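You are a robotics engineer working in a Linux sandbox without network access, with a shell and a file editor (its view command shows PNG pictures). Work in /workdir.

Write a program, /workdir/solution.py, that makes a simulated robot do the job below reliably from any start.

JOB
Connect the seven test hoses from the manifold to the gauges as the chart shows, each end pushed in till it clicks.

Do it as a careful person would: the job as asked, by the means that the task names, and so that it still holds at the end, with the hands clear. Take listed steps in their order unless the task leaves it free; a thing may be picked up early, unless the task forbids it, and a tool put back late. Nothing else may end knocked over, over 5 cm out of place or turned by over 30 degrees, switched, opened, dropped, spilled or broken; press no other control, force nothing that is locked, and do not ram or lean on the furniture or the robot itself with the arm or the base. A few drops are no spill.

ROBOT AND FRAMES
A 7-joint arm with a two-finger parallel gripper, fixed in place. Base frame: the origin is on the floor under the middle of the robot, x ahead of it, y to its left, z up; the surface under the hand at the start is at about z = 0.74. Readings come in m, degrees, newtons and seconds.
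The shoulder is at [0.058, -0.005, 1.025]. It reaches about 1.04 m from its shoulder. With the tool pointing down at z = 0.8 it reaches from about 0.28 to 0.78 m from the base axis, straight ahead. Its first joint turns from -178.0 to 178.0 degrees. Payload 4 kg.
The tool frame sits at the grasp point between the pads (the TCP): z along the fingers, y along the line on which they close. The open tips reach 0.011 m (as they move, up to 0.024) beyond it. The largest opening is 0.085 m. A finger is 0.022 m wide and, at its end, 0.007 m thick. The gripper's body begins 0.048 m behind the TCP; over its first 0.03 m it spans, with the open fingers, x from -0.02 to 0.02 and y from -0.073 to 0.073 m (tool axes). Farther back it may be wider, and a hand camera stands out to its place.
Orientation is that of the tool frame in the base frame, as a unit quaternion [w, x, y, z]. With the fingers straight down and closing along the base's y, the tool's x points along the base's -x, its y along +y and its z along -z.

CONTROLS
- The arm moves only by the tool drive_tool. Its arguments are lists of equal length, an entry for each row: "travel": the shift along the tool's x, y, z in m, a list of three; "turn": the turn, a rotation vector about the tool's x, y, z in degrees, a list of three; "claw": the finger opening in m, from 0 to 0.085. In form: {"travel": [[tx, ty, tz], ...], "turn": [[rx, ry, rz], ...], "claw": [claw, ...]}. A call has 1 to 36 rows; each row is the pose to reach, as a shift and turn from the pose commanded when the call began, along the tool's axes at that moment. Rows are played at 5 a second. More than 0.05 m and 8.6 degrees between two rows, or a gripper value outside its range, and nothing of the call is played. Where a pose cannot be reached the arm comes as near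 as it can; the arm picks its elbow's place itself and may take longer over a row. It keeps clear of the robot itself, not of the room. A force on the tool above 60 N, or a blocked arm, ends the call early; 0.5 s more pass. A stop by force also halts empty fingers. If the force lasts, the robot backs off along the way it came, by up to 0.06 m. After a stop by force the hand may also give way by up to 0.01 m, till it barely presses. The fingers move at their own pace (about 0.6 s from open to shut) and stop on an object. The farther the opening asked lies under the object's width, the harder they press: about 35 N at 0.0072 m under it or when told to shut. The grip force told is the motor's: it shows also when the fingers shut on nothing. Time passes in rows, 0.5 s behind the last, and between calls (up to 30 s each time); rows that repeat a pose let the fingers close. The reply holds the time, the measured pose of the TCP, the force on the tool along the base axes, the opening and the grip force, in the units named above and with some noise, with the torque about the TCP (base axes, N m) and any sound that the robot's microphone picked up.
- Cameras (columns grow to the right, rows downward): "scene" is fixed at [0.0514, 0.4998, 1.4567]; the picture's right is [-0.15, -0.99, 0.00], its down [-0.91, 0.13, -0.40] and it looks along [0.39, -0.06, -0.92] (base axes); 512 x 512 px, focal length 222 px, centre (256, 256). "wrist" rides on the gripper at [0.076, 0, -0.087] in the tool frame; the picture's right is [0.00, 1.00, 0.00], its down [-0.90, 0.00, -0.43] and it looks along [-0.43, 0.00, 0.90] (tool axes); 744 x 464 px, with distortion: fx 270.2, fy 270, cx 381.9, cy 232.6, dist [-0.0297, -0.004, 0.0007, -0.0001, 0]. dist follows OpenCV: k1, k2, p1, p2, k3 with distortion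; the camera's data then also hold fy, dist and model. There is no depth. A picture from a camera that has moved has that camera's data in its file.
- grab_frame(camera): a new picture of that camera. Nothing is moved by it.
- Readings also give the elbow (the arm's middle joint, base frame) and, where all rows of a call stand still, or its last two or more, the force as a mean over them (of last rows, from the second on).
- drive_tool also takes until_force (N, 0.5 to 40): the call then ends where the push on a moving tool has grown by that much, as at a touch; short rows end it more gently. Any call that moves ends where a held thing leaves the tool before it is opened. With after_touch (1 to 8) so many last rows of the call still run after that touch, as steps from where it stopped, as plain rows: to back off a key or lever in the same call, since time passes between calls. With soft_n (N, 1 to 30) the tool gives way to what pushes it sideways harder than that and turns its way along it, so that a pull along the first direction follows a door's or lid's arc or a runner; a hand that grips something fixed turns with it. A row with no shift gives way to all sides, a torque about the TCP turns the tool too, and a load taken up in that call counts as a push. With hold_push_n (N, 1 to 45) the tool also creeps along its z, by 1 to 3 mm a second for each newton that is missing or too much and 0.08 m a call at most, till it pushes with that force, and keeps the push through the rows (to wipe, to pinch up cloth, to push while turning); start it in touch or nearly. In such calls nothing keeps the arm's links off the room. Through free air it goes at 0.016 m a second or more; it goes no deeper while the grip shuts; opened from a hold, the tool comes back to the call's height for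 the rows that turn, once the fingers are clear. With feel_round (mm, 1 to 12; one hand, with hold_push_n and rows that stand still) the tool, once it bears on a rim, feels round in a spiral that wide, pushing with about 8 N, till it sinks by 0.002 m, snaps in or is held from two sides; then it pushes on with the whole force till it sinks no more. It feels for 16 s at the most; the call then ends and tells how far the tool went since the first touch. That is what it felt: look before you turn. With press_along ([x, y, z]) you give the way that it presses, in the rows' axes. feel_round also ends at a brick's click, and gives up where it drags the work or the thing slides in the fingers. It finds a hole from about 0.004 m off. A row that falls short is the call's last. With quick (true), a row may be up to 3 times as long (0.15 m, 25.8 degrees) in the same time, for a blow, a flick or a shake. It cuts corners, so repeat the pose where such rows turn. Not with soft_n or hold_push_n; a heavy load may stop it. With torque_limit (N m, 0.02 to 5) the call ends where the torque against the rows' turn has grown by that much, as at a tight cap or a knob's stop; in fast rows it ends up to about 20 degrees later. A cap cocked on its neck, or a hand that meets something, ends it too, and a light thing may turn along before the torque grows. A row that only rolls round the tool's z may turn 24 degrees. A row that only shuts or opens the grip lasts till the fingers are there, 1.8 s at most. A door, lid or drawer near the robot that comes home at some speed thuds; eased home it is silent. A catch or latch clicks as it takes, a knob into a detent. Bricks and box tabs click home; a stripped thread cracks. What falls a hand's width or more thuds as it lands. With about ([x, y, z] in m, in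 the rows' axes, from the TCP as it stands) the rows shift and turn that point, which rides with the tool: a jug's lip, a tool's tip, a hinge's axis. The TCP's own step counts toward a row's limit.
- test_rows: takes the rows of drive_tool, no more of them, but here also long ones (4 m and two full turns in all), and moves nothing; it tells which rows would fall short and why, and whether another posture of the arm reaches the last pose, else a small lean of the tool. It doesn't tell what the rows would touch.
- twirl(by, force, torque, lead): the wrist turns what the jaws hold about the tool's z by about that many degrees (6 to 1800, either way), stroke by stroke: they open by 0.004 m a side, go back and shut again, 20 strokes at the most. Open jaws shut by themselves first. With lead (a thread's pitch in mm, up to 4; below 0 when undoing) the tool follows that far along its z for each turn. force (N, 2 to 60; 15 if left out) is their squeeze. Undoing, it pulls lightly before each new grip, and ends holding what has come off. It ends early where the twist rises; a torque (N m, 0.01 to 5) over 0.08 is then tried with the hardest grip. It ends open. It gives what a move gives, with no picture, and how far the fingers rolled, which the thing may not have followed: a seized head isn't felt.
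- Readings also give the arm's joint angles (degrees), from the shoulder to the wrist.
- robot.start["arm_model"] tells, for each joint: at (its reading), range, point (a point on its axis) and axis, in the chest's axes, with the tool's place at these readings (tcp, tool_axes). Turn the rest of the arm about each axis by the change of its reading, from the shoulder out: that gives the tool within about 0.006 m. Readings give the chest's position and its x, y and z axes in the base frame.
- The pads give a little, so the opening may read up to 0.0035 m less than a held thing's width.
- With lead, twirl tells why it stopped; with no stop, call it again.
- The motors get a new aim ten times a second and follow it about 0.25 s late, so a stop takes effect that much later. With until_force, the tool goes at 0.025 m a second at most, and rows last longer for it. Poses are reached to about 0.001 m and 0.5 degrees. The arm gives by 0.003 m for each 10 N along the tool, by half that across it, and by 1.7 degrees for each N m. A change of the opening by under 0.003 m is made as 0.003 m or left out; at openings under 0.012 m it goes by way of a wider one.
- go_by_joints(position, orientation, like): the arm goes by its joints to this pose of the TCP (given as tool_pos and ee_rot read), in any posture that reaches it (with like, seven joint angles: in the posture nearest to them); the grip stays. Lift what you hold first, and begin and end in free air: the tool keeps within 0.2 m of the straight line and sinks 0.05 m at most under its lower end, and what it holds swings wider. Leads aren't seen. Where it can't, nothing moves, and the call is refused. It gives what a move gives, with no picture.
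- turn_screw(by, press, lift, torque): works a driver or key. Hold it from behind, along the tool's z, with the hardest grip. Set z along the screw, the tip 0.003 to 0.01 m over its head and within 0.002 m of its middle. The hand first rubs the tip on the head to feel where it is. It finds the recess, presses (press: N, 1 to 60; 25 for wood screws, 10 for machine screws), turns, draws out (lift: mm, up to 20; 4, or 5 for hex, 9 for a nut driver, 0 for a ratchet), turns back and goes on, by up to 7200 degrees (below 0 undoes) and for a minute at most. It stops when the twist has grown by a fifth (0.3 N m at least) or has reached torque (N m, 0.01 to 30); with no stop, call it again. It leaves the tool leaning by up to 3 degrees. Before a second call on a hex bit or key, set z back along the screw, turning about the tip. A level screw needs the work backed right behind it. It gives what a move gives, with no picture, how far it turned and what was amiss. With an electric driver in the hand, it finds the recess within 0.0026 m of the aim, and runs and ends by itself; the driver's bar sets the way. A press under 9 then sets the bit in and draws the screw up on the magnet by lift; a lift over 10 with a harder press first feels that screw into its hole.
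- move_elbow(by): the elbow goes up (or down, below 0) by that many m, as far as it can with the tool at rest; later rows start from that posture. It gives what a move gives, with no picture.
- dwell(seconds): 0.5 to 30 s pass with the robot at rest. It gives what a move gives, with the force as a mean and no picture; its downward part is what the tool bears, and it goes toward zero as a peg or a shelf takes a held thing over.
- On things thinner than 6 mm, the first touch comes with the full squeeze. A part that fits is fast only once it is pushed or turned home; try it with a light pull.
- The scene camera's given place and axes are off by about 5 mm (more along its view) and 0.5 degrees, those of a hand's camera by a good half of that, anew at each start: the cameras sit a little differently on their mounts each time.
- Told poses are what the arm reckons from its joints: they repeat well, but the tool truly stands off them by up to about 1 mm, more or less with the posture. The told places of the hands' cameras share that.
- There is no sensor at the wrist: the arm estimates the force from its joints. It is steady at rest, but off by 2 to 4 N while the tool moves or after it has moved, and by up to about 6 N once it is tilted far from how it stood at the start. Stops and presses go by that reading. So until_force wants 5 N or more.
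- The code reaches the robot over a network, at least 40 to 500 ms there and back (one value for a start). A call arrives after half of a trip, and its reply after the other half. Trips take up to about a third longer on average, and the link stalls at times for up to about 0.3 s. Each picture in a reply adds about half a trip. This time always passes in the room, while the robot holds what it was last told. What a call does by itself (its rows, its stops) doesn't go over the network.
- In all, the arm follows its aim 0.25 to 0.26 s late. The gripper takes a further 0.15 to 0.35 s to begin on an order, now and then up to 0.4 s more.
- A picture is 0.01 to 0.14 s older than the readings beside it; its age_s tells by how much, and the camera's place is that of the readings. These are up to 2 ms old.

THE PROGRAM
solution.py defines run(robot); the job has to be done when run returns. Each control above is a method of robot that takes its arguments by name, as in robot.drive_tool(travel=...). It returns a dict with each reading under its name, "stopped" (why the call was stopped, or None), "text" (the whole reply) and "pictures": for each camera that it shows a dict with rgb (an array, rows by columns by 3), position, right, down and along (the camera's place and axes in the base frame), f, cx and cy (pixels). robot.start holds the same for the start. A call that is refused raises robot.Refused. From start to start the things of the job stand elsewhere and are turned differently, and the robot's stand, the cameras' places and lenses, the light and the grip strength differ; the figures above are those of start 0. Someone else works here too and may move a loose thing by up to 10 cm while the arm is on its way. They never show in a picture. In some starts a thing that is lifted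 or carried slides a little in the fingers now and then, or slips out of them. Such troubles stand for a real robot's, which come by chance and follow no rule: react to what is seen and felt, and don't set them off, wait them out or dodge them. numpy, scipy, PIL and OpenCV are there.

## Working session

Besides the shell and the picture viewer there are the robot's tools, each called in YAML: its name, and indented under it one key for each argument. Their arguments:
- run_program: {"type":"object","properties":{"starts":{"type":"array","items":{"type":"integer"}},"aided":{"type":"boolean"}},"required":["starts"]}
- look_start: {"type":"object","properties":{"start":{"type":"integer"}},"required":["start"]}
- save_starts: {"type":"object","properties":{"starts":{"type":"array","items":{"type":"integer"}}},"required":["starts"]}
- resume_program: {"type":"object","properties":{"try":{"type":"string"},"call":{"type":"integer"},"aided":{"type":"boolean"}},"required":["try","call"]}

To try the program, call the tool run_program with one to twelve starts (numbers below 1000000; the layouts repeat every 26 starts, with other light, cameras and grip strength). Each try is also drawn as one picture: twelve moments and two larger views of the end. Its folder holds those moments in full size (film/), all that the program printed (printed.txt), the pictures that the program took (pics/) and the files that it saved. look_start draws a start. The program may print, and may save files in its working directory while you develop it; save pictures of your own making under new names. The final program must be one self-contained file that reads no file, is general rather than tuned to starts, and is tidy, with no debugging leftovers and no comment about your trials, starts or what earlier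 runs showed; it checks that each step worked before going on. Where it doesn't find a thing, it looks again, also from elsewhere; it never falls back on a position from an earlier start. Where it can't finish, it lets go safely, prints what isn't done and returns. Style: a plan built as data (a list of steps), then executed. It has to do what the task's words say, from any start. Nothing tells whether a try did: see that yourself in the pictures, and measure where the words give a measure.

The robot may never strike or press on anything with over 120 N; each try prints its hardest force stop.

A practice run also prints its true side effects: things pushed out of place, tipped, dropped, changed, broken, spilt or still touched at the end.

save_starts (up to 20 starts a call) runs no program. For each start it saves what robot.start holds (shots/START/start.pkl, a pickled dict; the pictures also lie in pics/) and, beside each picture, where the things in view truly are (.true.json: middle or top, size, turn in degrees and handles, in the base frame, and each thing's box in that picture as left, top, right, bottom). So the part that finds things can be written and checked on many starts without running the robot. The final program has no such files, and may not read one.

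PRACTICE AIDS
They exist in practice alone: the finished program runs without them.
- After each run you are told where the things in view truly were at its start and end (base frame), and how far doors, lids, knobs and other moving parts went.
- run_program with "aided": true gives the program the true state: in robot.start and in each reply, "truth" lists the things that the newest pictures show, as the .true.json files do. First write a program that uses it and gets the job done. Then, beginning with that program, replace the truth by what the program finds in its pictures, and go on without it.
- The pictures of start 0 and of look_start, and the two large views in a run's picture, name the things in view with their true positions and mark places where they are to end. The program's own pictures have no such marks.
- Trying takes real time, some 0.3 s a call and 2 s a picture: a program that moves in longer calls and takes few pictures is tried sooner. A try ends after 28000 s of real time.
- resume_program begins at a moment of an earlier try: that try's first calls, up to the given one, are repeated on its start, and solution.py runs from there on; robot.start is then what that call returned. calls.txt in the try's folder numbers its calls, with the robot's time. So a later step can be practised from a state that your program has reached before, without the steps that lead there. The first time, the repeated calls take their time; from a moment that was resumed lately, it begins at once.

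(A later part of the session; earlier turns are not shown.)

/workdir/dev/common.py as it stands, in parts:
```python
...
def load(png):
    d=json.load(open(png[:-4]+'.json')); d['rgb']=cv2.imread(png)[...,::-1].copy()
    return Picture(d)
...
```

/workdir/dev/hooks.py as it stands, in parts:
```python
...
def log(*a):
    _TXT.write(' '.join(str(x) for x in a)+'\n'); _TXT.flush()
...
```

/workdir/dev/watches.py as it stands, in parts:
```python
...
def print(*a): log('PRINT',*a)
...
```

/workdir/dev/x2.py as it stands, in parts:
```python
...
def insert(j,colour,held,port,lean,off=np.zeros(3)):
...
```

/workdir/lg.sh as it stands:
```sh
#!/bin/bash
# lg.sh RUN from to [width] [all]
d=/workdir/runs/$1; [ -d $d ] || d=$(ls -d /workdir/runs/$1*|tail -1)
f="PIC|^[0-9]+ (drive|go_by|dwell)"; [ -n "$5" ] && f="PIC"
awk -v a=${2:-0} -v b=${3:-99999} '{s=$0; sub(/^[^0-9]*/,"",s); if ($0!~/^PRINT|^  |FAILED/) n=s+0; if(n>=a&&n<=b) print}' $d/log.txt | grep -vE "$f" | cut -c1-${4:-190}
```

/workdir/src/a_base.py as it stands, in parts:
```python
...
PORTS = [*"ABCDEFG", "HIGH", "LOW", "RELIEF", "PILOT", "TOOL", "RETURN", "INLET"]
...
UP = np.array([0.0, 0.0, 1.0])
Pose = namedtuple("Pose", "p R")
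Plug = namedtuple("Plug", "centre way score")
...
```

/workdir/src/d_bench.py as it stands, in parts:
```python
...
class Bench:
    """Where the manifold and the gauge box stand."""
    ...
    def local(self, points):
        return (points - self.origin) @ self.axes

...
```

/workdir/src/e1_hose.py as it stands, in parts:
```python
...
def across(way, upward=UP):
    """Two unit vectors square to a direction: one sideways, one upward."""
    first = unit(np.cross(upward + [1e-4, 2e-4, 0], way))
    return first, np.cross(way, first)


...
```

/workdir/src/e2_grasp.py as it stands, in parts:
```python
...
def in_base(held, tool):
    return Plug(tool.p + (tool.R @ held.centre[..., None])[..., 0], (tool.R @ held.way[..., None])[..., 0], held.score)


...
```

```bash
cd /workdir; grep -E "SHOW|SETB|fit_held|^!" runs/029_start0/log.txt | sed 's/from.*T(/T(/; s/ F \[.*//' | cut -c1-170
```

```text
SHOW down hand tilt 20.2 corner (169.6 -89.7 4.0) plug (164.8 -89.5 7.0) tilt 90 in tool [-5.4  0.3 23.3] pitch 69.8 o 0.0262 g 0.1
< 93 fit_held 0.2s [-6.5  0.2 23.6] pitch 68.6 yaw -0.4 0.50 T(164.1 -49.2 7.0) tilt 90 M(165.3 -89.5 6.7)
SHOW picked hand tilt 20.1 corner (169.8 -89.5 4.4) plug (164.8 -89.5 7.0) tilt 90 in tool [-5.4  0.2 23.7] pitch 69.9 o 0.0173 g 35.3
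SHOW up hand tilt 20.1 corner (170.3 -89.8 54.3) plug (165.5 -90.2 57.0) tilt 90 in tool [-5.6 -0.3 23.5] pitch 69.9 o 0.0173 g 34.4
< 96 fit_held 0.3s [-5.1 -0.  22.8] pitch 71.0 yaw -0.1 0.69 T(165.5 -90.2 57.0) tilt 90 M(164.6 -90.0 57.8)
SHOW laid hand tilt 20.1 corner (170.1 -89.2 4.4) plug (165.5 -88.8 7.0) tilt 90 in tool [-5.8  0.6 23.5] pitch 69.9 o 0.0173 g 35.1
< 99 fit_held 0.3s [-6.4  0.2 23.8] pitch 70.3 yaw -0.7 0.69 T(164.1 -49.2 7.0) tilt 90 M(165.6 -89.2 6.8)
SHOW light hand tilt 20.1 corner (170.3 -89.5 3.9) plug (165.5 -90.2 8.0) tilt 90 in tool [-5.1 -0.6 22.2] pitch 69.9 o 0.0173 g 12.8
SHOW pivot hand tilt 31.8 corner (169.1 -89.2 2.5) plug (165.5 -88.8 8.0) tilt 93 in tool [-5.   0.5 21.6] pitch 61.2 o 0.0173 g 7.1
SHOW pivot hand tilt 43.9 corner (167.5 -89.2 1.8) plug (164.8 -89.5 8.0) tilt 94 in tool [-4.7 -0.3 21.8] pitch 50.1 o 0.0173 g 7.5
SHOW pivot hand tilt 55.9 corner (166.5 -90.1 1.2) plug (165.5 -90.2 8.0) tilt 94 in tool [-4.8 -0.1 21.4] pitch 38.1 o 0.0173 g 6.4
SHOW shut hand tilt 55.9 corner (165.8 -89.2 1.1) plug (164.8 -89.5 8.0) tilt 94 in tool [-4.7 -0.3 21.4] pitch 38.1 o 0.0173 g 34.8
< 105 fit_held 0.3s [-5.2  0.1 21.4] pitch 39.2 yaw -0.7 0.65 T(164.1 -49.2 7.0) tilt 90 M(164.8 -89.3 7.8)
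SHOW lifted hand tilt 55.9 corner (166.0 -89.4 20.9) plug (164.8 -89.5 28.0) tilt 94 in tool [-4.5 -0.1 21.4] pitch 38.1 o 0.0173 g 35.3
< 107 fit_held 0.3s [-5.  -0.  21.2] pitch 39.0 yaw -0.8 0.72 T(164.1 -49.2 7.0) tilt 90 M(164.7 -89.4 27.4)
SHOW cage hand tilt 55.9 corner (166.0 -89.2 1.0) plug (164.1 -88.8 7.0) tilt 90 in tool [-5.   0.5 22.6] pitch 34.1 o 0.0218 g 0.1
< 110 fit_held 0.3s [-4.9 -0.2 23. ] pitch 32.5 yaw -0.1 0.63 T(164.1 -49.2 7.0) tilt 90 M(163.1 -89.5 6.7)
SHOW cage back hand tilt 20.0 corner (169.6 -89.2 4.5) plug (164.1 -88.8 7.0) tilt 90 in tool [-5.   0.5 23.9] pitch 70.0 o 0.0218 g 0.1
< 112 fit_held 0.3s [-5.8 -0.1 24.1] pitch 69.8 yaw 0.6 0.55 T(164.1 -49.2 7.0) tilt 90 M(164.6 -89.5 6.3)
SHOW regrip t0=20 light 0 hand tilt 20.2 corner (169.1 -88.4 3.3) plug (164.1 -88.8 7.0) tilt 90 in tool [-5.  -0.3 22.7] pitch 69.8 o 0.0173 g 34.9
SHOW laid hand tilt 20.2 corner (169.9 -89.2 3.7) plug (164.8 -89.5 8.0) tilt 90 in tool [-4.7 -0.2 22.2] pitch 69.8 o 0.0173 g 34.9
SHOW pivot hand tilt 32.1 corner (169.0 -89.0 4.0) plug (165.5 -88.8 9.0) tilt 100 in tool [-5.4  0.3 22. ] pitch 67.9 o 0.0173 g 35.1
SHOW pivot hand tilt 44.1 corner (168.2 -89.1 3.3) plug (165.5 -88.8 9.0) tilt 100 in tool [-5.1  0.4 22.2] pitch 55.9 o 0.0173 g 35.1
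SHOW pivot hand tilt 56.0 corner (166.2 -88.9 3.2) plug (164.8 -89.5 9.0) tilt 100 in tool [-5.4 -0.5 22.4] pitch 44.0 o 0.0173 g 34.3
SHOW shut hand tilt 56.0 corner (166.0 -89.0 3.2) plug (164.8 -89.5 9.0) tilt 100 in tool [-5.6 -0.4 22.2] pitch 44.0 o 0.0173 g 34.3
< 122 fit_held 0.3s [-5.1 -0.2 22.3] pitch 41.6 yaw -0.0 0.70 T(164.1 -49.2 7.0) tilt 90 M(164.2 -89.0 9.1)
SHOW lifted hand tilt 56.0 corner (165.9 -89.5 20.8) plug (164.8 -89.5 27.0) tilt 100 in tool [-5.2 -0.  21.9] pitch 44.0 o 0.0173 g 35.4
< 124 fit_held 0.3s [-4.8  0.1 21.8] pitch 41.5 yaw -0.6 0.74 T(164.1 -49.2 7.0) tilt 90 M(164.6 -89.3 27.3)
SHOW cage hand tilt 56.1 corner (165.5 -89.4 2.9) plug (163.4 -89.5 7.0) tilt 90 in tool [-6.3 -0.  23.9] pitch 33.9 o 0.0218 g 0.0
< 127 fit_held 0.3s [-6.5 -0.1 23.3] pitch 37.2 yaw -0.3 0.64 T(164.1 -49.2 7.0) tilt 90 M(163.7 -89.3 7.3)
SHOW cage back hand tilt 0.2 corner (168.5 -89.9 5.4) plug (163.4 -89.5 7.0) tilt 90 in tool [-5.9  0.5 22.8] pitch 89.8 o 0.0218 g 0.0
< 129 fit_held 0.2s [-6.8 -0.6 23.7] pitch 87.6 yaw 0.2 0.78 T(164.1 -49.2 7.0) tilt 90 M(164.0 -89.9 6.3)
SHOW regrip t0=0 light 0.002 hand tilt 0.1 corner (166.9 -88.9 4.2) plug (163.4 -89.5 7.0) tilt 90 in tool [-7.4 -0.5 21.6] pitch 89.9 o 0.0173 g 34.7
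SHOW laid hand tilt 0.1 corner (168.6 -89.3 4.5) plug (164.8 -89.5 8.0) tilt 90 in tool [-7.2 -0.1 20.9] pitch 89.9 o 0.0173 g 34.4
SHOW light hand tilt 0.2 corner (168.6 -89.4 4.5) plug (164.8 -89.5 7.0) tilt 90 in tool [-7.1  0.  21.9] pitch 89.8 o 0.0173 g 13.2
SHOW pivot hand tilt 18.4 corner (168.0 -88.8 4.0) plug (165.5 -88.8 8.0) tilt 94 in tool [-7.4  0.1 21.4] pitch 75.6 o 0.0173 g 7.1
SHOW pivot hand tilt 37.2 corner (166.2 -89.7 1.7) plug (164.8 -89.5 8.0) tilt 90 in tool [-6.1  0.2 20.3] pitch 52.8 o 0.0173 g 6.8
SHOW pivot hand tilt 55.9 corner (163.2 -89.7 1.3) plug (164.8 -89.5 8.0) tilt 93 in tool [-6.3  0.1 19.3] pitch 37.1 o 0.0173 g 6.9
SHOW shut hand tilt 55.9 corner (163.3 -89.6 1.0) plug (164.8 -89.5 8.0) tilt 92 in tool [-6.   0.  19.3] pitch 36.1 o 0.0173 g 34.6
< 140 fit_held 0.3s [-6.  -0.1 19.1] pitch 37.6 yaw -0.4 0.67 T(164.1 -49.2 7.0) tilt 90 M(164.8 -89.5 8.1)
SHOW lifted hand tilt 55.9 corner (163.6 -89.9 20.3) plug (164.8 -89.5 27.0) tilt 92 in tool [-6.1  0.3 19.7] pitch 36.1 o 0.0173 g 34.6
< 142 fit_held 0.3s [-6.  -0.1 19.1] pitch 35.6 yaw -0.5 0.72 T(164.1 -49.2 7.0) tilt 90 M(164.8 -89.9 27.2)
SHOW cage hand tilt 55.9 corner (163.6 -89.8 0.8) plug (164.8 -89.5 7.0) tilt 90 in tool [-6.6  0.2 19.9] pitch 34.1 o 0.0218 g 0.1
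< 145 fit_held 0.3s [-6.2 -0.1 19.7] pitch 32.4 yaw -0.9 0.65 T(164.1 -49.2 7.0) tilt 90 M(164.2 -89.8 7.4)
SHOW cage back hand tilt 35.3 corner (168.2 -89.0 3.3) plug (164.8 -89.5 7.0) tilt 90 in tool [-6.  -0.4 23.4] pitch 54.7 o 0.0218 g 0.1
< 147 fit_held 0.3s [-5.4 -0.5 24.1] pitch 48.9 yaw -0.6 0.69 T(164.1 -49.2 7.0) tilt 90 M(163.8 -89.8 6.9)
SHOW regrip t0=35 light 0.001 hand tilt 35.0 corner (168.2 -89.8 3.0) plug (164.8 -89.5 8.0) tilt 90 in tool [-5.4  0.4 22.2] pitch 55.0 o 0.0173 g 34.7
SHOW laid hand tilt 35.0 corner (168.7 -89.4 2.7) plug (164.8 -89.5 8.0) tilt 90 in tool [-4.7 -0.  22.3] pitch 55.0 o 0.0173 g 34.9
SHOW light hand tilt 35.0 corner (168.8 -89.3 2.8) plug (164.8 -89.5 7.0) tilt 90 in tool [-5.3 -0.1 23.3] pitch 55.0 o 0.0173 g 1.1
SHOW pivot hand tilt 41.9 corner (168.3 -89.5 2.0) plug (164.8 -89.5 8.0) tilt 90 in tool [-4.4  0.1 22.3] pitch 48.1 o 0.0173 g 1.1
SHOW pivot hand tilt 48.9 corner (167.8 -89.3 1.4) plug (165.5 -88.8 7.0) tilt 90 in tool [-5.3  0.6 22.4] pitch 41.1 o 0.0173 g 1.2
SHOW pivot hand tilt 56.0 corner (167.1 -89.5 1.2) plug (164.8 -89.5 8.0) tilt 91 in tool [-4.1  0.1 22.5] pitch 35.0 o 0.0173 g 1.1
SHOW shut hand tilt 56.0 corner (166.9 -89.6 1.2) plug (164.8 -89.5 8.0) tilt 91 in tool [-4.2  0.2 22.4] pitch 35.0 o 0.0173 g 33.7
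< 158 fit_held 0.3s [-4.8 -0.2 22.3] pitch 37.7 yaw 0.2 0.61 T(164.1 -49.2 7.0) tilt 90 M(165.1 -89.8 7.3)
SHOW lifted hand tilt 56.0 corner (166.9 -89.8 20.9) plug (164.8 -89.5 28.0) tilt 91 in tool [-4.   0.4 22.2] pitch 35.0 o 0.0173 g 33.5
< 160 fit_held 0.3s [-4.4  0.2 22. ] pitch 34.7 yaw -0.8 0.68 T(164.1 -49.2 7.0) tilt 90 M(164.9 -89.5 27.7)
SHOW cage hand tilt 56.0 corner (166.5 -89.8 0.7) plug (164.8 -89.5 7.0) tilt 90 in tool [-4.9  0.3 22.3] pitch 34.0 o 0.0218 g 0.1
< 163 fit_held 0.3s [-4.2  0.1 23.1] pitch 31.3 yaw 0.4 0.66 T(164.1 -49.2 7.0) tilt 90 M(163.6 -89.5 7.3)
SHOW cage back hand tilt 19.9 corner (169.9 -89.5 4.0) plug (164.8 -89.5 7.0) tilt 90 in tool [-5.1  0.2 23.3] pitch 70.1 o 0.0218 g 0.1
< 165 fit_held 0.2s [-5.2  0.1 23.7] pitch 69.6 yaw 0.2 0.65 T(164.1 -49.2 7.0) tilt 90 M(164.5 -89.6 6.5)
SHOW regrip t0=20 light 0.001 hand tilt 19.8 corner (170.0 -89.7 3.8) plug (164.8 -89.5 7.0) tilt 90 in tool [-5.1  0.4 23.2] pitch 70.2 o 0.0173 g 35.1
SHOW laid hand tilt 20.0 corner (169.2 -89.1 3.6) plug (164.1 -88.8 7.0) tilt 90 in tool [-5.   0.5 23. ] pitch 70.0 o 0.0173 g 34.9
SHOW light hand tilt 20.0 corner (169.3 -89.2 3.5) plug (164.1 -88.8 7.0) tilt 90 in tool [-4.9  0.6 22.9] pitch 70.0 o 0.0173 g 2.7
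SHOW pivot hand tilt 32.1 corner (168.3 -89.2 2.6) plug (164.1 -88.8 7.0) tilt 90 in tool [-5.   0.6 22.9] pitch 57.9 o 0.0173 g 3.3
SHOW pivot hand tilt 43.9 corner (167.3 -89.8 1.1) plug (164.1 -90.2 8.0) tilt 90 in tool [-3.9 -0.3 21.6] pitch 46.1 o 0.0173 g 2.9
SHOW pivot hand tilt 55.9 corner (166.4 -89.6 1.0) plug (164.8 -89.5 8.0) tilt 91 in tool [-4.3  0.2 21.8] pitch 35.1 o 0.0173 g 3.4
SHOW shut hand tilt 55.9 corner (166.2 -89.6 1.1) plug (163.4 -89.5 8.0) tilt 91 in tool [-3.7  0.2 22.9] pitch 35.1 o 0.0173 g 28.1
< 176 fit_held 0.3s [-4.6  0.1 22.2] pitch 38.0 yaw -0.8 0.63 T(164.1 -49.2 7.0) tilt 90 M(164.3 -89.7 7.3)
SHOW lifted hand tilt 55.9 corner (165.7 -90.1 20.7) plug (164.1 -90.2 28.0) tilt 91 in tool [-4.1 -0.1 21.6] pitch 35.1 o 0.0173 g 28.0
< 178 fit_held 0.3s [-4.   0.1 21.7] pitch 34.8 yaw -0.8 0.69 T(164.1 -49.2 7.0) tilt 90 M(163.9 -90.1 27.8)
```

```bash
cd /workdir; cat dev/t_land.py; cat > dev/t_land2.py <<'EOF'
import sys,glob; sys.path.insert(0,'/workdir/dev')
from common import *
import pickle
for name in sys.argv[1:]:
  for d in sorted(glob.glob(f'/workdir/runs/{name}*')):
    L=pickle.load(open(d+'/log.pkl','rb')); side=None; cur=None
    for e in L:
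        if e['kind']=='state' and e['state']['bench']:
            b=Bench(*e['state']['bench'][1:]); S=e['state']
            if e['at']=='pick' and e['args'][0] not in S['seated'].values():
                h=S['hoses'][e['args'][0]]; hd=Plug(*e['args'][1][1]); sd=across(hd.way)[0]
                side=np.sign(((h[0]-hd.centre)@sd).mean())
            if e['at']=='bring': first=S['colour'] not in S['seated'].values(); col=S['colour']; port=e['args'][0]
        if e['kind']=='bring' and first: cur=(col,port,e['result'][0],e['result'][1],side)
        if e['kind']=='locate' and cur and e['args'][0]==cur[0]:
            pics=[p for p in L if p['kind']=='pic' and e['call']-30<p['call']<=e['call']]
            T=[t for p in pics[-2:] for t in (p['truth'] or []) if t['name']==cur[0]+' hose plug' and abs(t['centre'][2]-0.795)>0.002]
            seated=[s for s in L if s['kind']=='state' and s['call']<=e['call']][-1]['state']['seated']
            if cur[1] in seated and T:
                P=b.local(b.ports[cur[1]]); f=b.local(np.array(T[-1]['centre'])); ln=cur[2]@b.axes
                az=lambda v:np.degrees(np.arctan2(v[1],v[0]))
                # way=-UP, up=lean -> side=cross(lean,-UP)
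                u=cur[4]*np.cross(ln,-UP)
                hs=[s for s in L if s['kind']=='state' and s['call']>=e['call']][0]['state']['hoses'][cur[0]]
                pa=az(hs[2][0][1]@b.axes) if hs[2] else np.nan
                print('%-12s %-6s %-2s lean %4.0f U %4.0f | land az %4.0f r %3.0f | got az %4.0f r %3.0f (%4.0f %4.0f %3.0f) tilt %3s paz %4.0f | U-land %4.0f drift %4.0f'%(d.split('/')[-1],cur[0],PORTS[cur[1]][:2],az(ln),az(u),az(cur[3]-P),1000*np.hypot(*(cur[3]-P)[:2]),az(f-P),1000*np.hypot(*(f-P)[:2]),*(f*1000),T[-1].get('tilt'),pa,(az(u)-az(cur[3]-P)+180)%360-180,(az(f-P)-az(cur[3]-P)+180)%360-180))
            cur=None
EOF
python3 dev/t_land2.py 026 027
```

```text
exec(open('/workdir/dev/common.py').read()); exec(open('/workdir/dev/rod.py').read())
import multiprocessing as mp
R=Run('022_start0'); s=[e for e in R.of('state') if e['at']=='plugging_grasp'][0]['state']; b=un_bench(s['bench'])
h=to_bench(b,un_hose(s['hoses']['white'])); turns,L=rest_turns(h,1)
def one(a):
    delta,d,mu=a
    # touchdown along +x at distance d; -lean is at angle -delta ; U side: other leg at -side
    t=turns*np.sign(turns.sum()); r=Rod(t,L=0.322,ell=0.037,rho=0.3,mu=mu); back=heading(np.radians(-delta)); lean=-back
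    at=np.array([d,0,0])-0.057*back
    r.step(root_of(at+0.42*UP,lean,UP)); r.go(r.root,1.5,drag=0.15); r.go(root_of(at+0.31*UP,-UP,lean),1.5,drag=0.15); r.go(r.root,1,drag=0.15)
    p0=r.plug; r.go(root_of(at+0.26*UP,-UP,lean),1.5); r.go(root_of([0,0,0.15],-UP,lean),2.5); r.go(root_of([0,0,0.055],-UP,lean),2); r.go(r.root,2)
    return '%4d d%.2f mu%.1f hang %s -> %s mid %s top %.0f'%(delta,d,mu,say(p0),say(r.plug),(r.o[12]*1000).round(),r.o[:,2].max()*1000),r.x
A=[(dl,d,0.7) for dl in (-90,-45,0,45,90) for d in (0.10,0.15,0.19,0.23)]
with mp.Pool(2) as pool: res=pool.map(one,A)
ims=[]
for (t,x),a in zip(res,A):
    print(t); im=np.full((380,340,3),255,np.uint8)
    cv2.polylines(im,[np.c_[50+x[:,0]*1000,130-x[:,1]*1000].astype(np.int32)],False,(255,0,0),2); cv2.polylines(im,[np.c_[50+x[:,0]*1000,375-x[:,2]*1000].astype(np.int32)],False,(0,0,255),2)
    cv2.line(im,(50,130),(330,130),(180,180,180)); cv2.putText(im,str(a),(5,15),0,0.5,(0,0,0)); ims.append(im[::2,::2])
save('m',grid(ims,4))Traceback (most recent call last):
  File "/workdir/dev/t_land2.py", line 6, in <module>
    L=pickle.load(open(d+'/log.pkl','rb')); side=None; cur=None
EOFError: Ran out of input
```

```bash
cd /workdir; python3 dev/t_land2.py 027; cat dev/rod.py; cat dev/common.py
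```

```text
027_start0   white  E  lean  170 U   80 | land az   -3 r 190 | got az   18 r 156 ( 193   48   8) tilt  87 paz  -14 | U-land   83 drift   21
027_start0   yellow C  lean  -30 U -120 | land az -171 r 215 | got az -162 r 125 (-164  -38   9) tilt  83 paz  142 | U-land   51 drift    9
027_start12  yellow C  lean  -30 U   60 | land az -159 r 190 | got az -169 r 153 (-196  -28  11) tilt  72 paz -129 | U-land -141 drift  -11
027_start12  white  E  lean -140 U  130 | land az  -21 r 215 | got az   -0 r 130 ( 175   -1  15) tilt  78 paz  -67 | U-land  151 drift   21
027_start14  white  E  lean  170 U -100 | land az  -21 r 190 | got az  -27 r 222 ( 244 -100   7) tilt  90 paz  -55 | U-land  -79 drift   -6
027_start14  yellow C  lean  -50 U -140 | land az  171 r 190 | got az -173 r 185 (-229  -22   8) tilt  91 paz -142 | U-land   49 drift   16
027_start2   white  E  lean  170 U -100 | land az  -24 r 190 | got az  -59 r 226 ( 161 -194 -20) tilt  46 paz  nan | U-land  -76 drift  -35
027_start2   yellow C  lean  170 U -100 | land az  -30 r 190 | got az  -37 r 163 (  86  -97  18) tilt  50 paz -106 | U-land  -70 drift   -7
027_start20  white  E  lean  170 U -100 | land az  -24 r 215 | got az  -40 r 233 ( 224 -148   7) tilt  90 paz  -65 | U-land  -76 drift  -16
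027_start20  yellow C  lean  170 U   80 | land az  -30 r 190 | got az  -18 r 159 ( 107  -48  21) tilt  40 paz  -70 | U-land  110 drift   12
# offline rod simulator (bench frame, table z=0)
from scipy.interpolate import splprep, splev
from scipy.linalg import cho_factor, cho_solve
def skew(v):
    z=np.zeros(v.shape[:-1]); x,y,w=np.moveaxis(v,-1,0)
    return np.stack([np.stack([z,-w,y],-1),np.stack([w,z,-x],-1),np.stack([-y,x,z],-1)],-2)
def rest_turns(hose,k,N=24):
    """planar joint angles from plug k to the other"""
    a,b=hose.plugs[k],hose.plugs[1-k]; pts=hose.points[:,:2]
    fa,fb=(a.centre-0.025*a.way)[:2],(b.centre-0.025*b.way)[:2]
    if np.linalg.norm(pts[0]-fa)>np.linalg.norm(pts[0]-fb): pts=pts[::-1]
    i=np.linalg.norm(pts[:15]-fa,axis=1).argmin(); j=len(pts)-15+np.linalg.norm(pts[-15:]-fb,axis=1).argmin()
    pts=np.vstack([fa,pts[i+1:j],fb])
    tck,_=splprep(pts.T,s=len(pts)*0.0006**2); f=np.array(splev(np.linspace(0,1,400),tck)).T
    s=np.r_[0,np.cumsum(np.linalg.norm(np.diff(f,axis=0),axis=1))]; n=np.stack([np.interp(np.linspace(0,s[-1],N+1),s,f[:,d]) for d in (0,1)],1)
    d=np.vstack([-a.way[:2],np.diff(n,axis=0),b.way[:2]]); return np.diff(np.unwrap(np.arctan2(d[:,1],d[:,0]))),s[-1]
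class Rod:
    # frames: x along the hose away from the root plug, z = 'up' at rest
    def __init__(s,turns,L=0.336,ell=0.017,rho=0.5,gj=0.77,mu=0.6,damp=0.05,solid=None):
        s.n=len(turns); s.h=L/(s.n-1); s.rest=Rotation.from_rotvec(np.outer(turns,[0,0,1])).as_matrix(); s.rel=s.rest.copy()
        s.len=np.r_[np.full(s.n-1,s.h),0.05]; g=9.81
        s.K=np.tile([gj,1,1],s.n)*ell**2*g/s.h; s.damp=damp; s.mu=mu
        s.body=np.r_[np.arange(s.n-1),[s.n-1]*4]; s.off=np.r_[np.full(s.n-1,s.h),0.004,0.021,0.033,0.0465]
        s.rad=np.r_[np.full(s.n-1,0.0025),0.0044,0.0075,0.0075,0.0035]; s.m=np.r_[np.full(s.n-1,rho/(s.n-1)),0.15,0.4,0.35,0.1]
        s.mask=(np.arange(s.n)[None]<=s.body[:,None]); s.solid=solid; s.x=None; s.N=np.zeros(len(s.m)); s.tip=None
    def fk(s,root):
        R=np.empty((s.n,3,3)); c=root.R
        for i in range(s.n): c=c@s.rel[i]; R[i]=c
        o=root.p+np.vstack([np.zeros(3),np.cumsum(R[:-1,:,0]*s.len[:-1,None],0)])
        return R,o,o[s.body]+R[s.body,:,0]*s.off[:,None]
    def gap(s,x):
        if s.solid is None: return x[:,2]-s.rad,np.tile(UP,(len(x),1))
        d=s.solid(x[None]+np.vstack([np.zeros(3),1e-4*np.eye(3)])[:,None]); return d[0]-s.rad,unit((d[1:]-d[0]).T)
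    def step(s,root,dt=0.02,iters=3,drag=0.0,tip=None):
        if s.x is None: s.x=s.fk(root)[2]; s.v=np.zeros_like(s.x); s.anchor=s.x.copy()
        pred=s.x+dt*s.v*(1-drag)-9.81*dt*dt*UP; w0=Rotation.from_matrix(s.rest.transpose(0,2,1)@s.rel).as_rotvec().ravel(); kc=2e4
        for it in range(iters):
            R,o,x=s.fk(root); w=Rotation.from_matrix(s.rest.transpose(0,2,1)@s.rel).as_rotvec().ravel() if it else w0
            J=(-skew(x[:,None]-o[None])@R[None])*s.mask[:,:,None,None]; J=J.transpose(0,2,1,3).reshape(len(x),3,-1)
            gap,nr=s.gap(x); N=kc*np.maximum(-gap,0); near=(gap<0)|((gap<0.0005)&(s.N>0))|(gap+dot(pred-x,nr)<0)&(it==0)&(dot(s.v,nr)<-0.02)
            nn=nr[:,:,None]*nr[:,None]; T=np.eye(3)-nn
            slip=((x-s.anchor)[:,None]@T)[:,0]; kf=s.mu*s.N/np.maximum(np.linalg.norm(slip,axis=1),3e-4)
            W=(s.m/dt**2)[:,None,None]*np.eye(3)+(kc*near)[:,None,None]*nn+kf[:,None,None]*T
            f=(s.m/dt**2)[:,None]*(pred-x)+(np.where(near,-kc*gap,0))[:,None]*nr-kf[:,None]*slip
            Jf=J.reshape(-1,J.shape[-1]); H=Jf.T@(W@J).reshape(Jf.shape)+np.diag(s.K*(1+s.damp/dt)); b=Jf.T@f.ravel()-s.K*(w+s.damp/dt*(w-w0))
            if tip is not None:
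                Jp=(-skew(o[-1]-o)@R).transpose(1,0,2).reshape(3,-1); Jr=R.transpose(1,0,2).reshape(3,-1)
                H+=1e5*Jp.T@Jp+20*Jr.T@Jr; b+=1e5*Jp.T@(tip.p-o[-1])+20*Jr.T@Rotation.from_matrix(tip.R@R[-1].T).as_rotvec()
            d=cho_solve(cho_factor(H,check_finite=False),b,check_finite=False).reshape(-1,3); d*=min(1,0.3/max(abs(d).max(),1e-9))
            s.rel=s.rel@Rotation.from_rotvec(d).as_matrix()
            s.N=np.where(near,np.maximum(-kc*(gap+dot(J@d.ravel(),nr)),0),0)
        s.R,s.o,x=s.fk(root); s.v=(x-s.x)/dt; s.x=x; s.root=root
        slip=x-s.anchor; n=np.linalg.norm(slip,axis=1,keepdims=True); s.anchor=np.where(s.N[:,None]>0,x-slip*np.minimum(1,3e-4/np.maximum(n,1e-9)),x)
    def go(s,root,T,dt=0.025,**k):
        a=s.root; w=Rotation.from_matrix(a.R.T@root.R).as_rotvec(); n=max(int(T/dt),1)
        for i in range(1,n+1):
            u=i/n; u=u*u*(3-2*u); s.step(Pose(a.p+u*(root.p-a.p),a.R@Rotation.from_rotvec(u*w).as_matrix()),dt,**k)
    @property
    def plug(s): return Plug(s.o[-1]+0.025*s.R[-1,:,0],s.R[-1,:,0],0)
def root_of(centre,way,up):
    x=-unit(way); z=unit(up-x*dot(up,x)); return Pose(np.array(centre)+0.025*x,np.stack([x,np.cross(z,x),z],1))
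def say(p): return '(%.0f %.0f %.0f) az%.0f tilt%.0f'%(*(p.centre*1000),np.degrees(np.arctan2(p.way[1],p.way[0])),np.degrees(np.arccos(-p.way[2])))
def to_bench(b,h): return Hose(b.local(h.points),h.seen,[Plug(b.local(p.centre),p.way@b.axes,p.score) for p in h.plugs])
def solid(p):
    x,y,z=np.moveaxis(p,-1,0); ends=abs(x)-0.162
    return np.min([np.where(y>-0.165,z,np.hypot(y+0.165,np.maximum(z,0))+np.minimum(z,0)*0),outside(ends,abs(y+0.002)-0.027,z-0.042),outside(ends,abs(y-0.1775)-0.0775,z-0.042)],0)
def solid(p):
    x,y,z=np.moveaxis(p,-1,0); ends=abs(x)-0.162
    return np.min([outside(-0.165-y,z),outside(ends,abs(y+0.002)-0.027,z-0.042),outside(ends,abs(y-0.1775)-0.0775,z-0.042)],0)
import glob, json, pickle, sys, time, os
for _f in sorted(glob.glob('/workdir/src/*.py')):
    exec(compile(open(_f).read(), _f, 'exec'))
def load(png):
    d=json.load(open(png[:-4]+'.json')); d['rgb']=cv2.imread(png)[...,::-1].copy()
    return Picture(d)
def pics(run,cam='wrist'): return [load(f) for f in sorted(glob.glob(f'/workdir/runs/{run}/pics/*_{cam}.png'))]
def save(name,img): cv2.imwrite(f'/workdir/v/{name}.png',np.clip(img,0,255).astype(np.uint8)[...,::-1] if img.ndim==3 else np.clip(img,0,255).astype(np.uint8))
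def grid(ims,n):
    h=max(i.shape[0] for i in ims); w=max(i.shape[1] for i in ims)
    ims=[np.pad(i,((0,h-i.shape[0]),(0,w-i.shape[1]),(0,0))) for i in ims]
    ims+= [np.zeros_like(ims[0])]*(-len(ims)%n)
    return np.vstack([np.hstack(ims[i:i+n]) for i in range(0,len(ims),n)])
S14=(0,2,6,12,14,15,17,18,20,23,24,25)
def cal14(s):
    o,yaw,m=pickle.load(open('/workdir/cal14.pkl','rb'))[s]
    P=pics(f'014_start{s}')[1:]
    for p in P: p.remount(m)
    return Bench(o[0],o[1],yaw),m,P
def truth(s):
    T=[]
    for c in ('scene','wrist'):
        for t in json.load(open(f'/workdir/shots/{s%26}/pics/000_{c}.true.json'))['things']:
            if not any(t['name']==u['name'] and t['centre']==u['centre'] for u in T): T.append(t)
    return T
EYE=Pose(np.array([0.076,0,-0.087]),np.array([[0,-0.9026,-0.4305],[1,0,0],[0,-0.4305,0.9026]]))
def tool_of(p,eye=EYE):
    R=p.told.R@eye.R.T
    return Pose(p.told.p-R@eye.p,R)
def prep14(s):
    b,m,P=cal14(s)
    g=lattice(b.world([0,0.05,0.003]),b.ex,b.ey,0.42,0.1,0.004)
    im=sample(P[0].rgb,P[0].project(g)); grey=np.median(im[abs(b.local(g)[...,0])>0.2],0)
    for k,p in enumerate(P):
        p.rgb*=grey.mean()/grey
        p.tool=tool_of(p); p.hide_fingers(0.085 if k<8 else (0.03,0.017,0,0)[k-8])
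    return b,m,P
def draw_plug(img,p,pl,col=(255,0,255),z=1):
    side=unit(np.cross(pl.way,pl.centre-p.position))
    prof=[(-25,4.4),(-13,4.4),(-13,6),(-9,6),(-8.2,8.4),(12.2,8.4),(13,3.5),(25,3.5)]
    pts=np.array([pl.centre+(s*pl.way+r*side)/1000 for s,r in prof+[(s,-r) for s,r in prof[::-1]]])
    cv2.polylines(img,[((p.project(pts)+0.5)*z*16-8).astype(np.int32)],True,col,1,cv2.LINE_AA,4)
np.set_printoptions(suppress=True,linewidth=170,precision=4)
def tri(obs):
    A=np.zeros((3,3));b=np.zeros(3)
    for c,uv in obs:
        d=c.rays(np.array(uv,float))[0]; M=np.eye(3)-np.outer(d,d); A+=M; b+=M@c.position
    return np.linalg.solve(A,b)
COL=dict(red=(255,0,0),orange=(255,140,0),yellow=(255,255,0),green=(0,255,0),blue=(0,120,255),white=(255,0,255),black=(0,255,255))
class Run:
    def __init__(s,name):
        s.dir=sorted(glob.glob(f'/workdir/runs/{name}*'))[-1] if not os.path.isdir(f'/workdir/runs/{name}') else f'/workdir/runs/{name}'
        s.log=pickle.load(open(s.dir+'/log.pkl','rb')); s.meta={e['index']:e for e in s.log if e['kind']=='pic'}
        s.files=sorted(glob.glob(s.dir+'/pics/*.png'),key=lambda f:int(os.path.basename(f).split('_')[0])); s.cache={}
        s.files=[f for f in s.files if not os.path.basename(f).startswith('000')]
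        s.file=dict(zip(sorted(s.meta),s.files[-len(s.meta):] if len(s.files)>=len(s.meta) else s.files))
    def pic(s,i):
        if isinstance(i,(tuple,list)): i=i[1]
        if i not in s.cache:
            e=s.meta[i]; p=load(s.file[i]); p.index=i
            if e['camera']=='wrist':
                p.tool=Pose(*e['tool']); p.rgb*=e['balance']; p.remount(e['mount']); p.hide_fingers(e['opening'])
            if len(s.cache)>25: s.cache.clear()
            s.cache[i]=p
        return s.cache[i]
    def of(s,kind): return [e for e in s.log if e['kind']==kind]
def un_hose(h): return Hose(h[0],h[1],[Plug(*p) for p in h[2]])
def un_bench(b): return Bench(*b[1:])
def draw_hose(img,p,h,c,z=1):
    cv2.polylines(img,[((p.project(h.points)+0.5)*z*16-8).astype(np.int32)],False,COL[c],1,cv2.LINE_AA,4)
    for pl in h.plugs: draw_plug(img,p,pl,COL[c],z)
def u8(p): return np.ascontiguousarray(np.clip(p.rgb,0,255).astype(np.uint8))
```

```bash
cd /workdir; cat > dev/t_push.py <<'EOF'
import sys,glob; sys.path.insert(0,'/workdir/dev')
from common import *
for name in sys.argv[1:]:
  for d in sorted(glob.glob(f'/workdir/runs/{name}*')):
    L=pickle.load(open(d+'/log.pkl','rb')); M={e['call']:e for e in L if e['kind']=='move'}; last=0
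    for e in L:
        if e['kind']=='state' and e['at']=='seat': b=Bench(*e['state']['bench'][1:]); col=e['state']['colour']; last=e['call']
        if e['kind']=='push':
            port,held,lean,force=e['args'][:4]; held=Plug(*held); side=np.cross(UP,lean)
            if force>20:
                out=[]; f0=M[last+4]['F']
                for c in range(last+4,e['call']):
                    m=M[c]; P=Pose(*m['pose']); pl=in_base(held,P); r=pl.centre-0.012*pl.way-b.ports[port]
                    T=[t for t in m['truth'] if t[0]==col+' hose plug' and np.linalg.norm(t[1]-b.ports[port])<0.03]
                    out.append('%.1f,%.1f,%.0fN%s'%(r@lean*1000,r@side*1000,m['F'][2]-f0[2],'/%s'%T[0][2] if T else ''))
                print(d.split('_')[-1][5:],PORTS[port][:2],'ok' if e['result'] else 'NO',' '.join(out[:1]+out[2:]))
            last=e['call']
EOF
python3 dev/t_push.py 027 | cut -c1-260
```

```text
0 E ok -0.6,-0.3,0N/3 -0.4,-0.5,13N/4 0.5,-0.5,19N/5 0.6,-0.4,20N/6 0.7,-0.5,23N/6 0.6,-0.4,25N/6 0.8,-0.2,26N/6 0.5,-0.3,25N/6 0.3,-0.2,26N/6 0.2,-0.2,24N/5 -2.9,-0.2,22N/1
0 IN ok -0.8,0.0,0N/3 -0.4,-0.1,10N/4 -0.2,-0.3,15N/4 0.2,-0.8,18N/5 0.3,-0.7,21N/6 0.3,-0.5,22N/6 0.4,-0.6,24N/6 0.4,-0.4,25N/6 0.4,-0.3,25N/6 0.7,-0.3,25N/6 0.7,-0.2,25N/6 0.5,-0.3,25N/6 0.1,-0.3,25N/5 -3.1,-0.3,21N/0
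0 G ok -1.2,0.8,0N -1.8,0.1,12N -1.4,0.1,18N 0.4,-0.2,15N
0 RE ok 0.1,0.3,0N -0.0,-0.6,10N -0.3,-1.0,14N -1.2,-1.0,18N -1.0,-0.5,21N -1.0,-0.5,23N -1.0,-0.5,23N 1.2,-0.3,20N
0 C ok 0.3,0.2,0N/3 -0.2,0.6,12N/3 -2.0,0.1,14N/0 -1.9,-0.3,13N/1
0 TO ok -0.3,0.5,0N/3 -0.3,-0.8,10N/3 -0.1,-0.8,12N/3 -0.2,-0.9,16N/3 0.0,-0.4,16N/2
0 F ok -1.5,0.4,0N -0.9,-0.0,13N -0.9,-0.3,18N -0.1,-0.1,19N
0 PI ok -0.5,-0.3,0N -0.2,-0.5,10N 0.0,-0.1,14N -0.0,-0.5,18N -0.8,-0.2,16N
0 A ok -0.8,-0.2,0N/3 -0.5,-0.5,10N/3 0.1,-0.7,17N/2 0.8,-0.2,15N/1
12 C ok -0.7,0.1,0N/3 -1.0,0.5,11N/3 -1.0,0.8,16N/4 -0.8,0.5,19N/4 0.8,0.1,16N/1
12 TO ok -0.3,-0.0,0N/3 0.1,-0.4,8N/3 -0.2,-0.3,12N/3 -0.3,-0.8,15N/3 -0.3,-0.8,18N/3 -1.8,-0.3,17N/1
12 G ok -0.3,-0.0,0N -1.3,-0.5,11N -1.3,-0.4,14N -0.1,-0.1,13N
12 RE ok -0.2,0.2,0N/2 -0.7,0.7,9N/2 -0.5,0.8,12N/2 -0.6,0.5,14N/2 -1.8,0.2,13N/0
12 E ok 0.2,-0.4,0N/1 -1.0,-1.0,10N/4 -1.9,-0.7,16N/5 -2.2,-0.6,21N/5 -1.2,-0.3,21N/4 0.7,-0.5,18N/0
12 IN ok -0.4,0.4,0N/3 -0.1,0.4,9N/4 -0.2,0.4,13N/4 -0.2,0.4,16N/4 -2.2,0.2,16N/1
14 E ok 0.6,-1.2,0N/3 0.2,-0.7,13N/3 -0.5,-0.4,18N/4 -0.6,-0.2,23N/5 -0.6,-0.2,24N/4 -0.4,-0.2,24N/4 -0.4,-0.2,23N/4 1.8,-0.1,19N/1
14 IN ok 0.4,-0.2,0N/2 0.3,-0.9,11N/3 -0.2,-0.6,16N/3 -0.9,-0.6,20N/4 -1.2,-0.4,22N/5 -1.2,-0.5,24N/5 -1.1,-0.3,24N/5 -1.0,-0.3,25N/4 -0.8,-0.3,24N/4 2.0,-0.3,19N/0
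14 G ok -0.3,0.1,0N -0.3,0.3,13N -1.0,0.1,18N -1.4,0.1,22N -1.3,0.1,24N -1.1,0.3,25N -0.9,0.1,24N -0.7,0.1,24N -0.6,0.3,23N -0.6,0.2,25N -0.5,0.2,26N -0.4,0.1,24N -0.4,0.1,25N -0.3,0.0,23N -0.3,0.2,25N -0.2,0.1,25N -0.4,0.1,26N -0.4,0.1,26N -0.5,0.2,25N -0.6,0
14 C ok -0.9,-0.6,0N/1 -0.4,-0.1,15N/1 -1.1,0.0,12N/0
14 TO ok 0.0,-0.0,0N/3 -0.2,-0.9,11N/3 -0.1,-0.7,15N/3 0.3,-0.4,19N/3 0.1,-0.4,22N/3 -1.3,-0.4,17N/1
14 F ok 0.7,-0.6,0N/1 -1.4,-0.4,13N/2 -2.4,-0.1,18N/3 -0.7,0.0,14N/1
2 E ok -0.5,-0.2,0N/3 -0.4,-0.4,16N/3 0.7,-0.2,15N/2
2 IN ok -0.6,-0.2,0N/0 -0.2,-0.1,13N/0 -0.3,-0.4,11N/0
2 G ok 0.7,-0.2,0N 0.4,0.3,15N -1.0,-0.1,12N
2 RE ok -0.7,-0.1,0N -0.6,-0.1,14N -0.2,-0.3,19N -0.3,-0.3,21N -0.9,-0.2,19N
2 C ok 0.0,0.8,0N/2 0.0,-0.3,16N/2 -0.3,-0.4,15N/2
2 TO ok -0.2,0.3,0N/4 0.0,-0.6,12N/4 0.4,-0.3,17N/5 0.3,-0.4,22N/5 0.3,-0.4,25N/5 0.3,-0.3,25N/5 0.4,-0.3,23N/6 0.4,-0.3,25N/6 0.5,-0.1,23N/6 0.6,-0.0,25N/6 0.7,-0.1,25N/6 0.4,-0.3,26N/6 0.1,-0.3,24N/5 -0.8,-0.2,23N/4 -2.5,0.1,17N/1
2 F ok 0.8,-0.5,0N/2 0.4,0.2,15N/2 -1.0,-0.1,14N/1
20 E ok -0.5,0.6,0N/3 -0.1,-0.4,17N/3 0.3,-0.2,14N/2
20 IN ok 0.6,0.2,0N/4 -0.5,-0.7,13N/5 -1.9,-0.7,18N/7 -2.0,-0.4,21N/7 -1.8,-0.2,24N/7 -1.9,-0.3,25N/7 -1.7,-0.3,25N/7 -1.3,-0.4,24N/6 0.0,-0.4,23N/4 0.1,-0.4,23N/4 0.0,-0.5,26N/5 -0.1,-0.5,26N/5 -0.1,-0.4,25N/5 -0.5,-0.5,25N/5 -0.5,-0.5,25N/5 -0.6,-0.6,26N/6 -
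20 G ok 0.9,0.1,0N -0.6,0.8,18N -0.7,0.3,19N -1.0,0.3,22N -0.9,0.3,25N -0.7,0.3,25N 2.2,0.3,15N
20 RE ok 1.0,0.1,0N/1 -0.7,-0.4,12N/2 -1.2,-0.5,18N/3 -0.3,-0.6,14N/1
20 C ok -0.0,0.4,0N/1 0.3,0.0,16N/1 -0.4,-0.4,14N/0
20 TO ok 0.1,0.2,0N/3 0.3,-0.9,14N/3 -0.6,-0.8,20N/4 -0.8,-0.5,21N/4 -0.8,-0.3,23N/4 0.2,-0.2,21N/2
20 PI ok 0.3,0.6,0N/2 0.1,-0.3,14N/2 -0.9,-0.5,17N/1 -1.8,0.1,17N/0
```

```bash
cd /workdir; ./lg.sh 027_start14 215 560 230 | grep -E "free_ends|locate|PRINT|=====|moving" | cut -c1-230 | head -60; cat dev/v_pics.py
```

```text
PRINT plug the black hose into RETURN: the plug did not stay in port RETURN
< 245 free_ends 1.2s 0.82 sn0.59 (96.5 31.9 40.5) az6 el-41 s0.46 || 0.76 sn0.50 (-4.6 108.0 44.0) az-2 el5 s0.51 || 0.76 sn0.58 (194.2 -13.0 8.2) az-62 el-10 s0.50
< 251 free_ends 2.2s 0.74 sn0.62 (97.5 28.7 32.8) az1 el-49 s0.39 || 0.80 sn0.51 (-4.2 107.8 44.7) az-3 el8 s0.55 || 0.79 sn0.37 (-86.7 107.1 42.7) az-175 el2 s0.54
< 256 free_ends 2.6s 0.82 sn0.63 (144.1 32.2 31.0) az8 el-27 s0.46 || 0.77 sn0.34 (-86.7 107.1 42.7) az-175 el2 s0.54
< 261 free_ends 3.1s 0.70 sn0.60 (106.9 34.4 33.0) az16 el-29 s0.36 || 0.74 sn0.21 (46.6 107.6 41.7) az-176 el1 s0.54 || 0.80 sn0.36 (-82.6 108.6 47.6) az178 el0 s0.54
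< 261 locate 10.7s black 6 pics r1.20  
< 261 moving_grasp 1.5s cost 2.2 (12.0 59.3 118.7) az-125 el-55 s0.00 tilt 0 roll 0 depth 6.0 claw 28 flip 1
< 281 free_ends 1.2s 0.66 sn0.54 (336.1 7.7 263.5) az-2 el31 s0.32 || 0.91 sn0.51 (193.3 26.0 6.4) az142 el-0 s0.65 || 0.62 sn0.30 (-79.3 107.3 44.0) az177 el-3 s0.45
< 281 locate 2.4s black 2 pics r1.67 (193.3 26.0 6.4) az142 el-0 s0.65 
PRINT plug the black hose into RETURN: the plug did not find port RETURN
< 432 free_ends 1.2s 0.60 sn0.41 (96.4 93.8 9.4) az171 el-10 s0.38 || 0.73 sn0.38 (203.4 104.7 10.0) az167 el4 s0.59 || 0.73 sn0.43 (73.7 108.9 43.3) az-179 el-3 s0.52
< 438 free_ends 1.7s 0.52 sn0.48 (256.5 77.9 52.2) az-44 el47 s0.26 || 0.72 sn0.30 (203.1 104.7 9.5) az165 el3 s0.61 || 0.73 sn0.38 (-86.2 107.7 46.0) az-176 el5 s0.52
< 442 free_ends 2.3s 0.55 sn0.49 (201.0 101.4 58.6) az179 el47 s0.28 || 0.80 sn0.34 (203.2 104.6 9.5) az165 el-0 s0.60 || 0.73 sn0.36 (-86.2 107.7 46.0) az-176 el5 s0.52
< 446 free_ends 2.4s 0.62 sn0.54 (206.8 117.7 73.0) az108 el53 s0.30 || 0.77 sn0.40 (202.7 104.5 9.7) az165 el-1 s0.59 || 0.79 sn0.42 (-5.4 108.7 44.8) az-0 el2 s0.55
< 446 locate 8.9s black 6 pics r1.07  T(135.1 1.2 56.0) tilt 3 T(202.0 105.3 9.0) tilt 97
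< 446 moving_grasp 0.6s cost 2.9 (210.2 101.7 52.9) az117 el-48 s0.00 tilt 40 roll 0 depth 12.0 claw 28 flip 1
< 465 free_ends 1.1s 0.55 sn0.43 (304.0 48.6 320.2) az77 el54 s0.32 || 0.81 sn0.50 (198.0 -12.3 7.2) az-41 el-2 s0.55 || 0.75 sn0.45 (100.1 21.7 57.2) az-167 el-5 s0.48
< 469 free_ends 1.7s 0.68 sn0.49 (226.2 -34.0 10.5) az-29 el22 s0.39 || 0.78 sn0.43 (47.7 109.1 42.3) az-176 el2 s0.56 || 0.74 sn0.43 (66.2 108.2 44.7) az-177 el9 s0.54
< 473 free_ends 2.3s 0.71 sn0.52 (223.7 -32.1 8.7) az-31 el12 s0.40 || 0.78 sn0.43 (47.7 109.1 42.3) az-176 el2 s0.56 || 0.74 sn0.44 (66.2 108.2 44.7) az-177 el9 s0.54
< 477 free_ends 3.0s 0.66 sn0.51 (243.4 -35.2 6.8) az-15 el-3 s0.39 || 0.81 sn0.37 (46.0 109.8 39.9) az-178 el-1 s0.60 || 0.73 sn0.37 (66.2 108.6 44.0) az-178 el8 s0.56
< 477 locate 9.5s black 6 pics r1.01  T(134.4 0.4 56.0) tilt 1 T(187.4 7.0 10.0) tilt 102
< 477 moving_grasp 0.7s cost 3.0 (222.2 15.3 52.3) az140 el-46 s0.00 tilt 20 roll 0 depth 6.0 claw 28 flip -1
< 496 free_ends 1.3s 0.85 sn0.52 (198.1 -22.8 109.6) az90 el77 s0.50 || 0.72 sn0.45 (202.2 1.8 11.2) az-170 el12 s0.52 || 0.70 sn0.48 (174.4 25.6 13.4) az161 el-23 s0.43
< 500 free_ends 2.3s 0.66 sn0.53 (256.9 12.1 6.4) az8 el9 s0.36 || 0.68 sn0.43 (206.1 1.7 11.0) az-164 el-15 s0.46 || 0.64 sn0.42 (191.4 11.4 11.6) az163 el-8 s0.43
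< 504 free_ends 2.8s 0.63 sn0.52 (270.4 14.7 4.4) az6 el9 s0.33 || 0.65 sn0.28 (201.8 3.9 11.2) az-172 el14 s0.49
< 508 free_ends 2.6s 0.62 sn0.52 (271.1 10.8 5.2) az-2 el6 s0.33 || 0.62 sn0.22 (203.2 3.2 11.5) az-167 el5 s0.48 || 0.72 sn0.49 (105.6 41.6 14.0) az156 el-28 s0.46
< 508 locate 10.6s black 6 pics r1.04  T(135.1 -0.3 56.0) tilt 2 T(202.3 4.9 17.0) tilt 112
< 508 moving_grasp 0.9s cost 2.7 (229.0 0.2 82.9) az73 el-17 s0.00 tilt 0 roll 0 depth 12.0 claw 28 flip 1
PRINT plug the black hose into RETURN: no plug of the black hose can be taken
< 528 free_ends 1.2s 0.56 sn0.50 (339.2 41.6 316.1) az67 el54 s0.27 || 0.94 sn0.44 (175.6 34.6 9.2) az177 el12 s0.72 || 0.83 sn0.53 (153.3 17.4 8.9) az-99 el-7 s0.54
< 528 locate 2.2s black 2 pics r1.59 (175.6 34.6 9.2) az177 el12 s0.72 
# v_pics.py RUN cols scale idx...
exec(open('/workdir/dev/common.py').read())
R=Run(sys.argv[1]); ims=[]
for i in sys.argv[4:]:
    p=R.pic(int(i)); im=cv2.resize(u8(p),None,fx=float(sys.argv[3]),fy=float(sys.argv[3]),interpolation=cv2.INTER_AREA); cv2.putText(im,i,(5,20),0,0.7,(255,0,255),2); ims.append(im)
save('m',grid(ims,int(sys.argv[2])))
```

```bash
cd /workdir; python3 dev/v_pics.py 027_start14 2 1 430 432 463 465 494 496
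```

```text
(no output)
```

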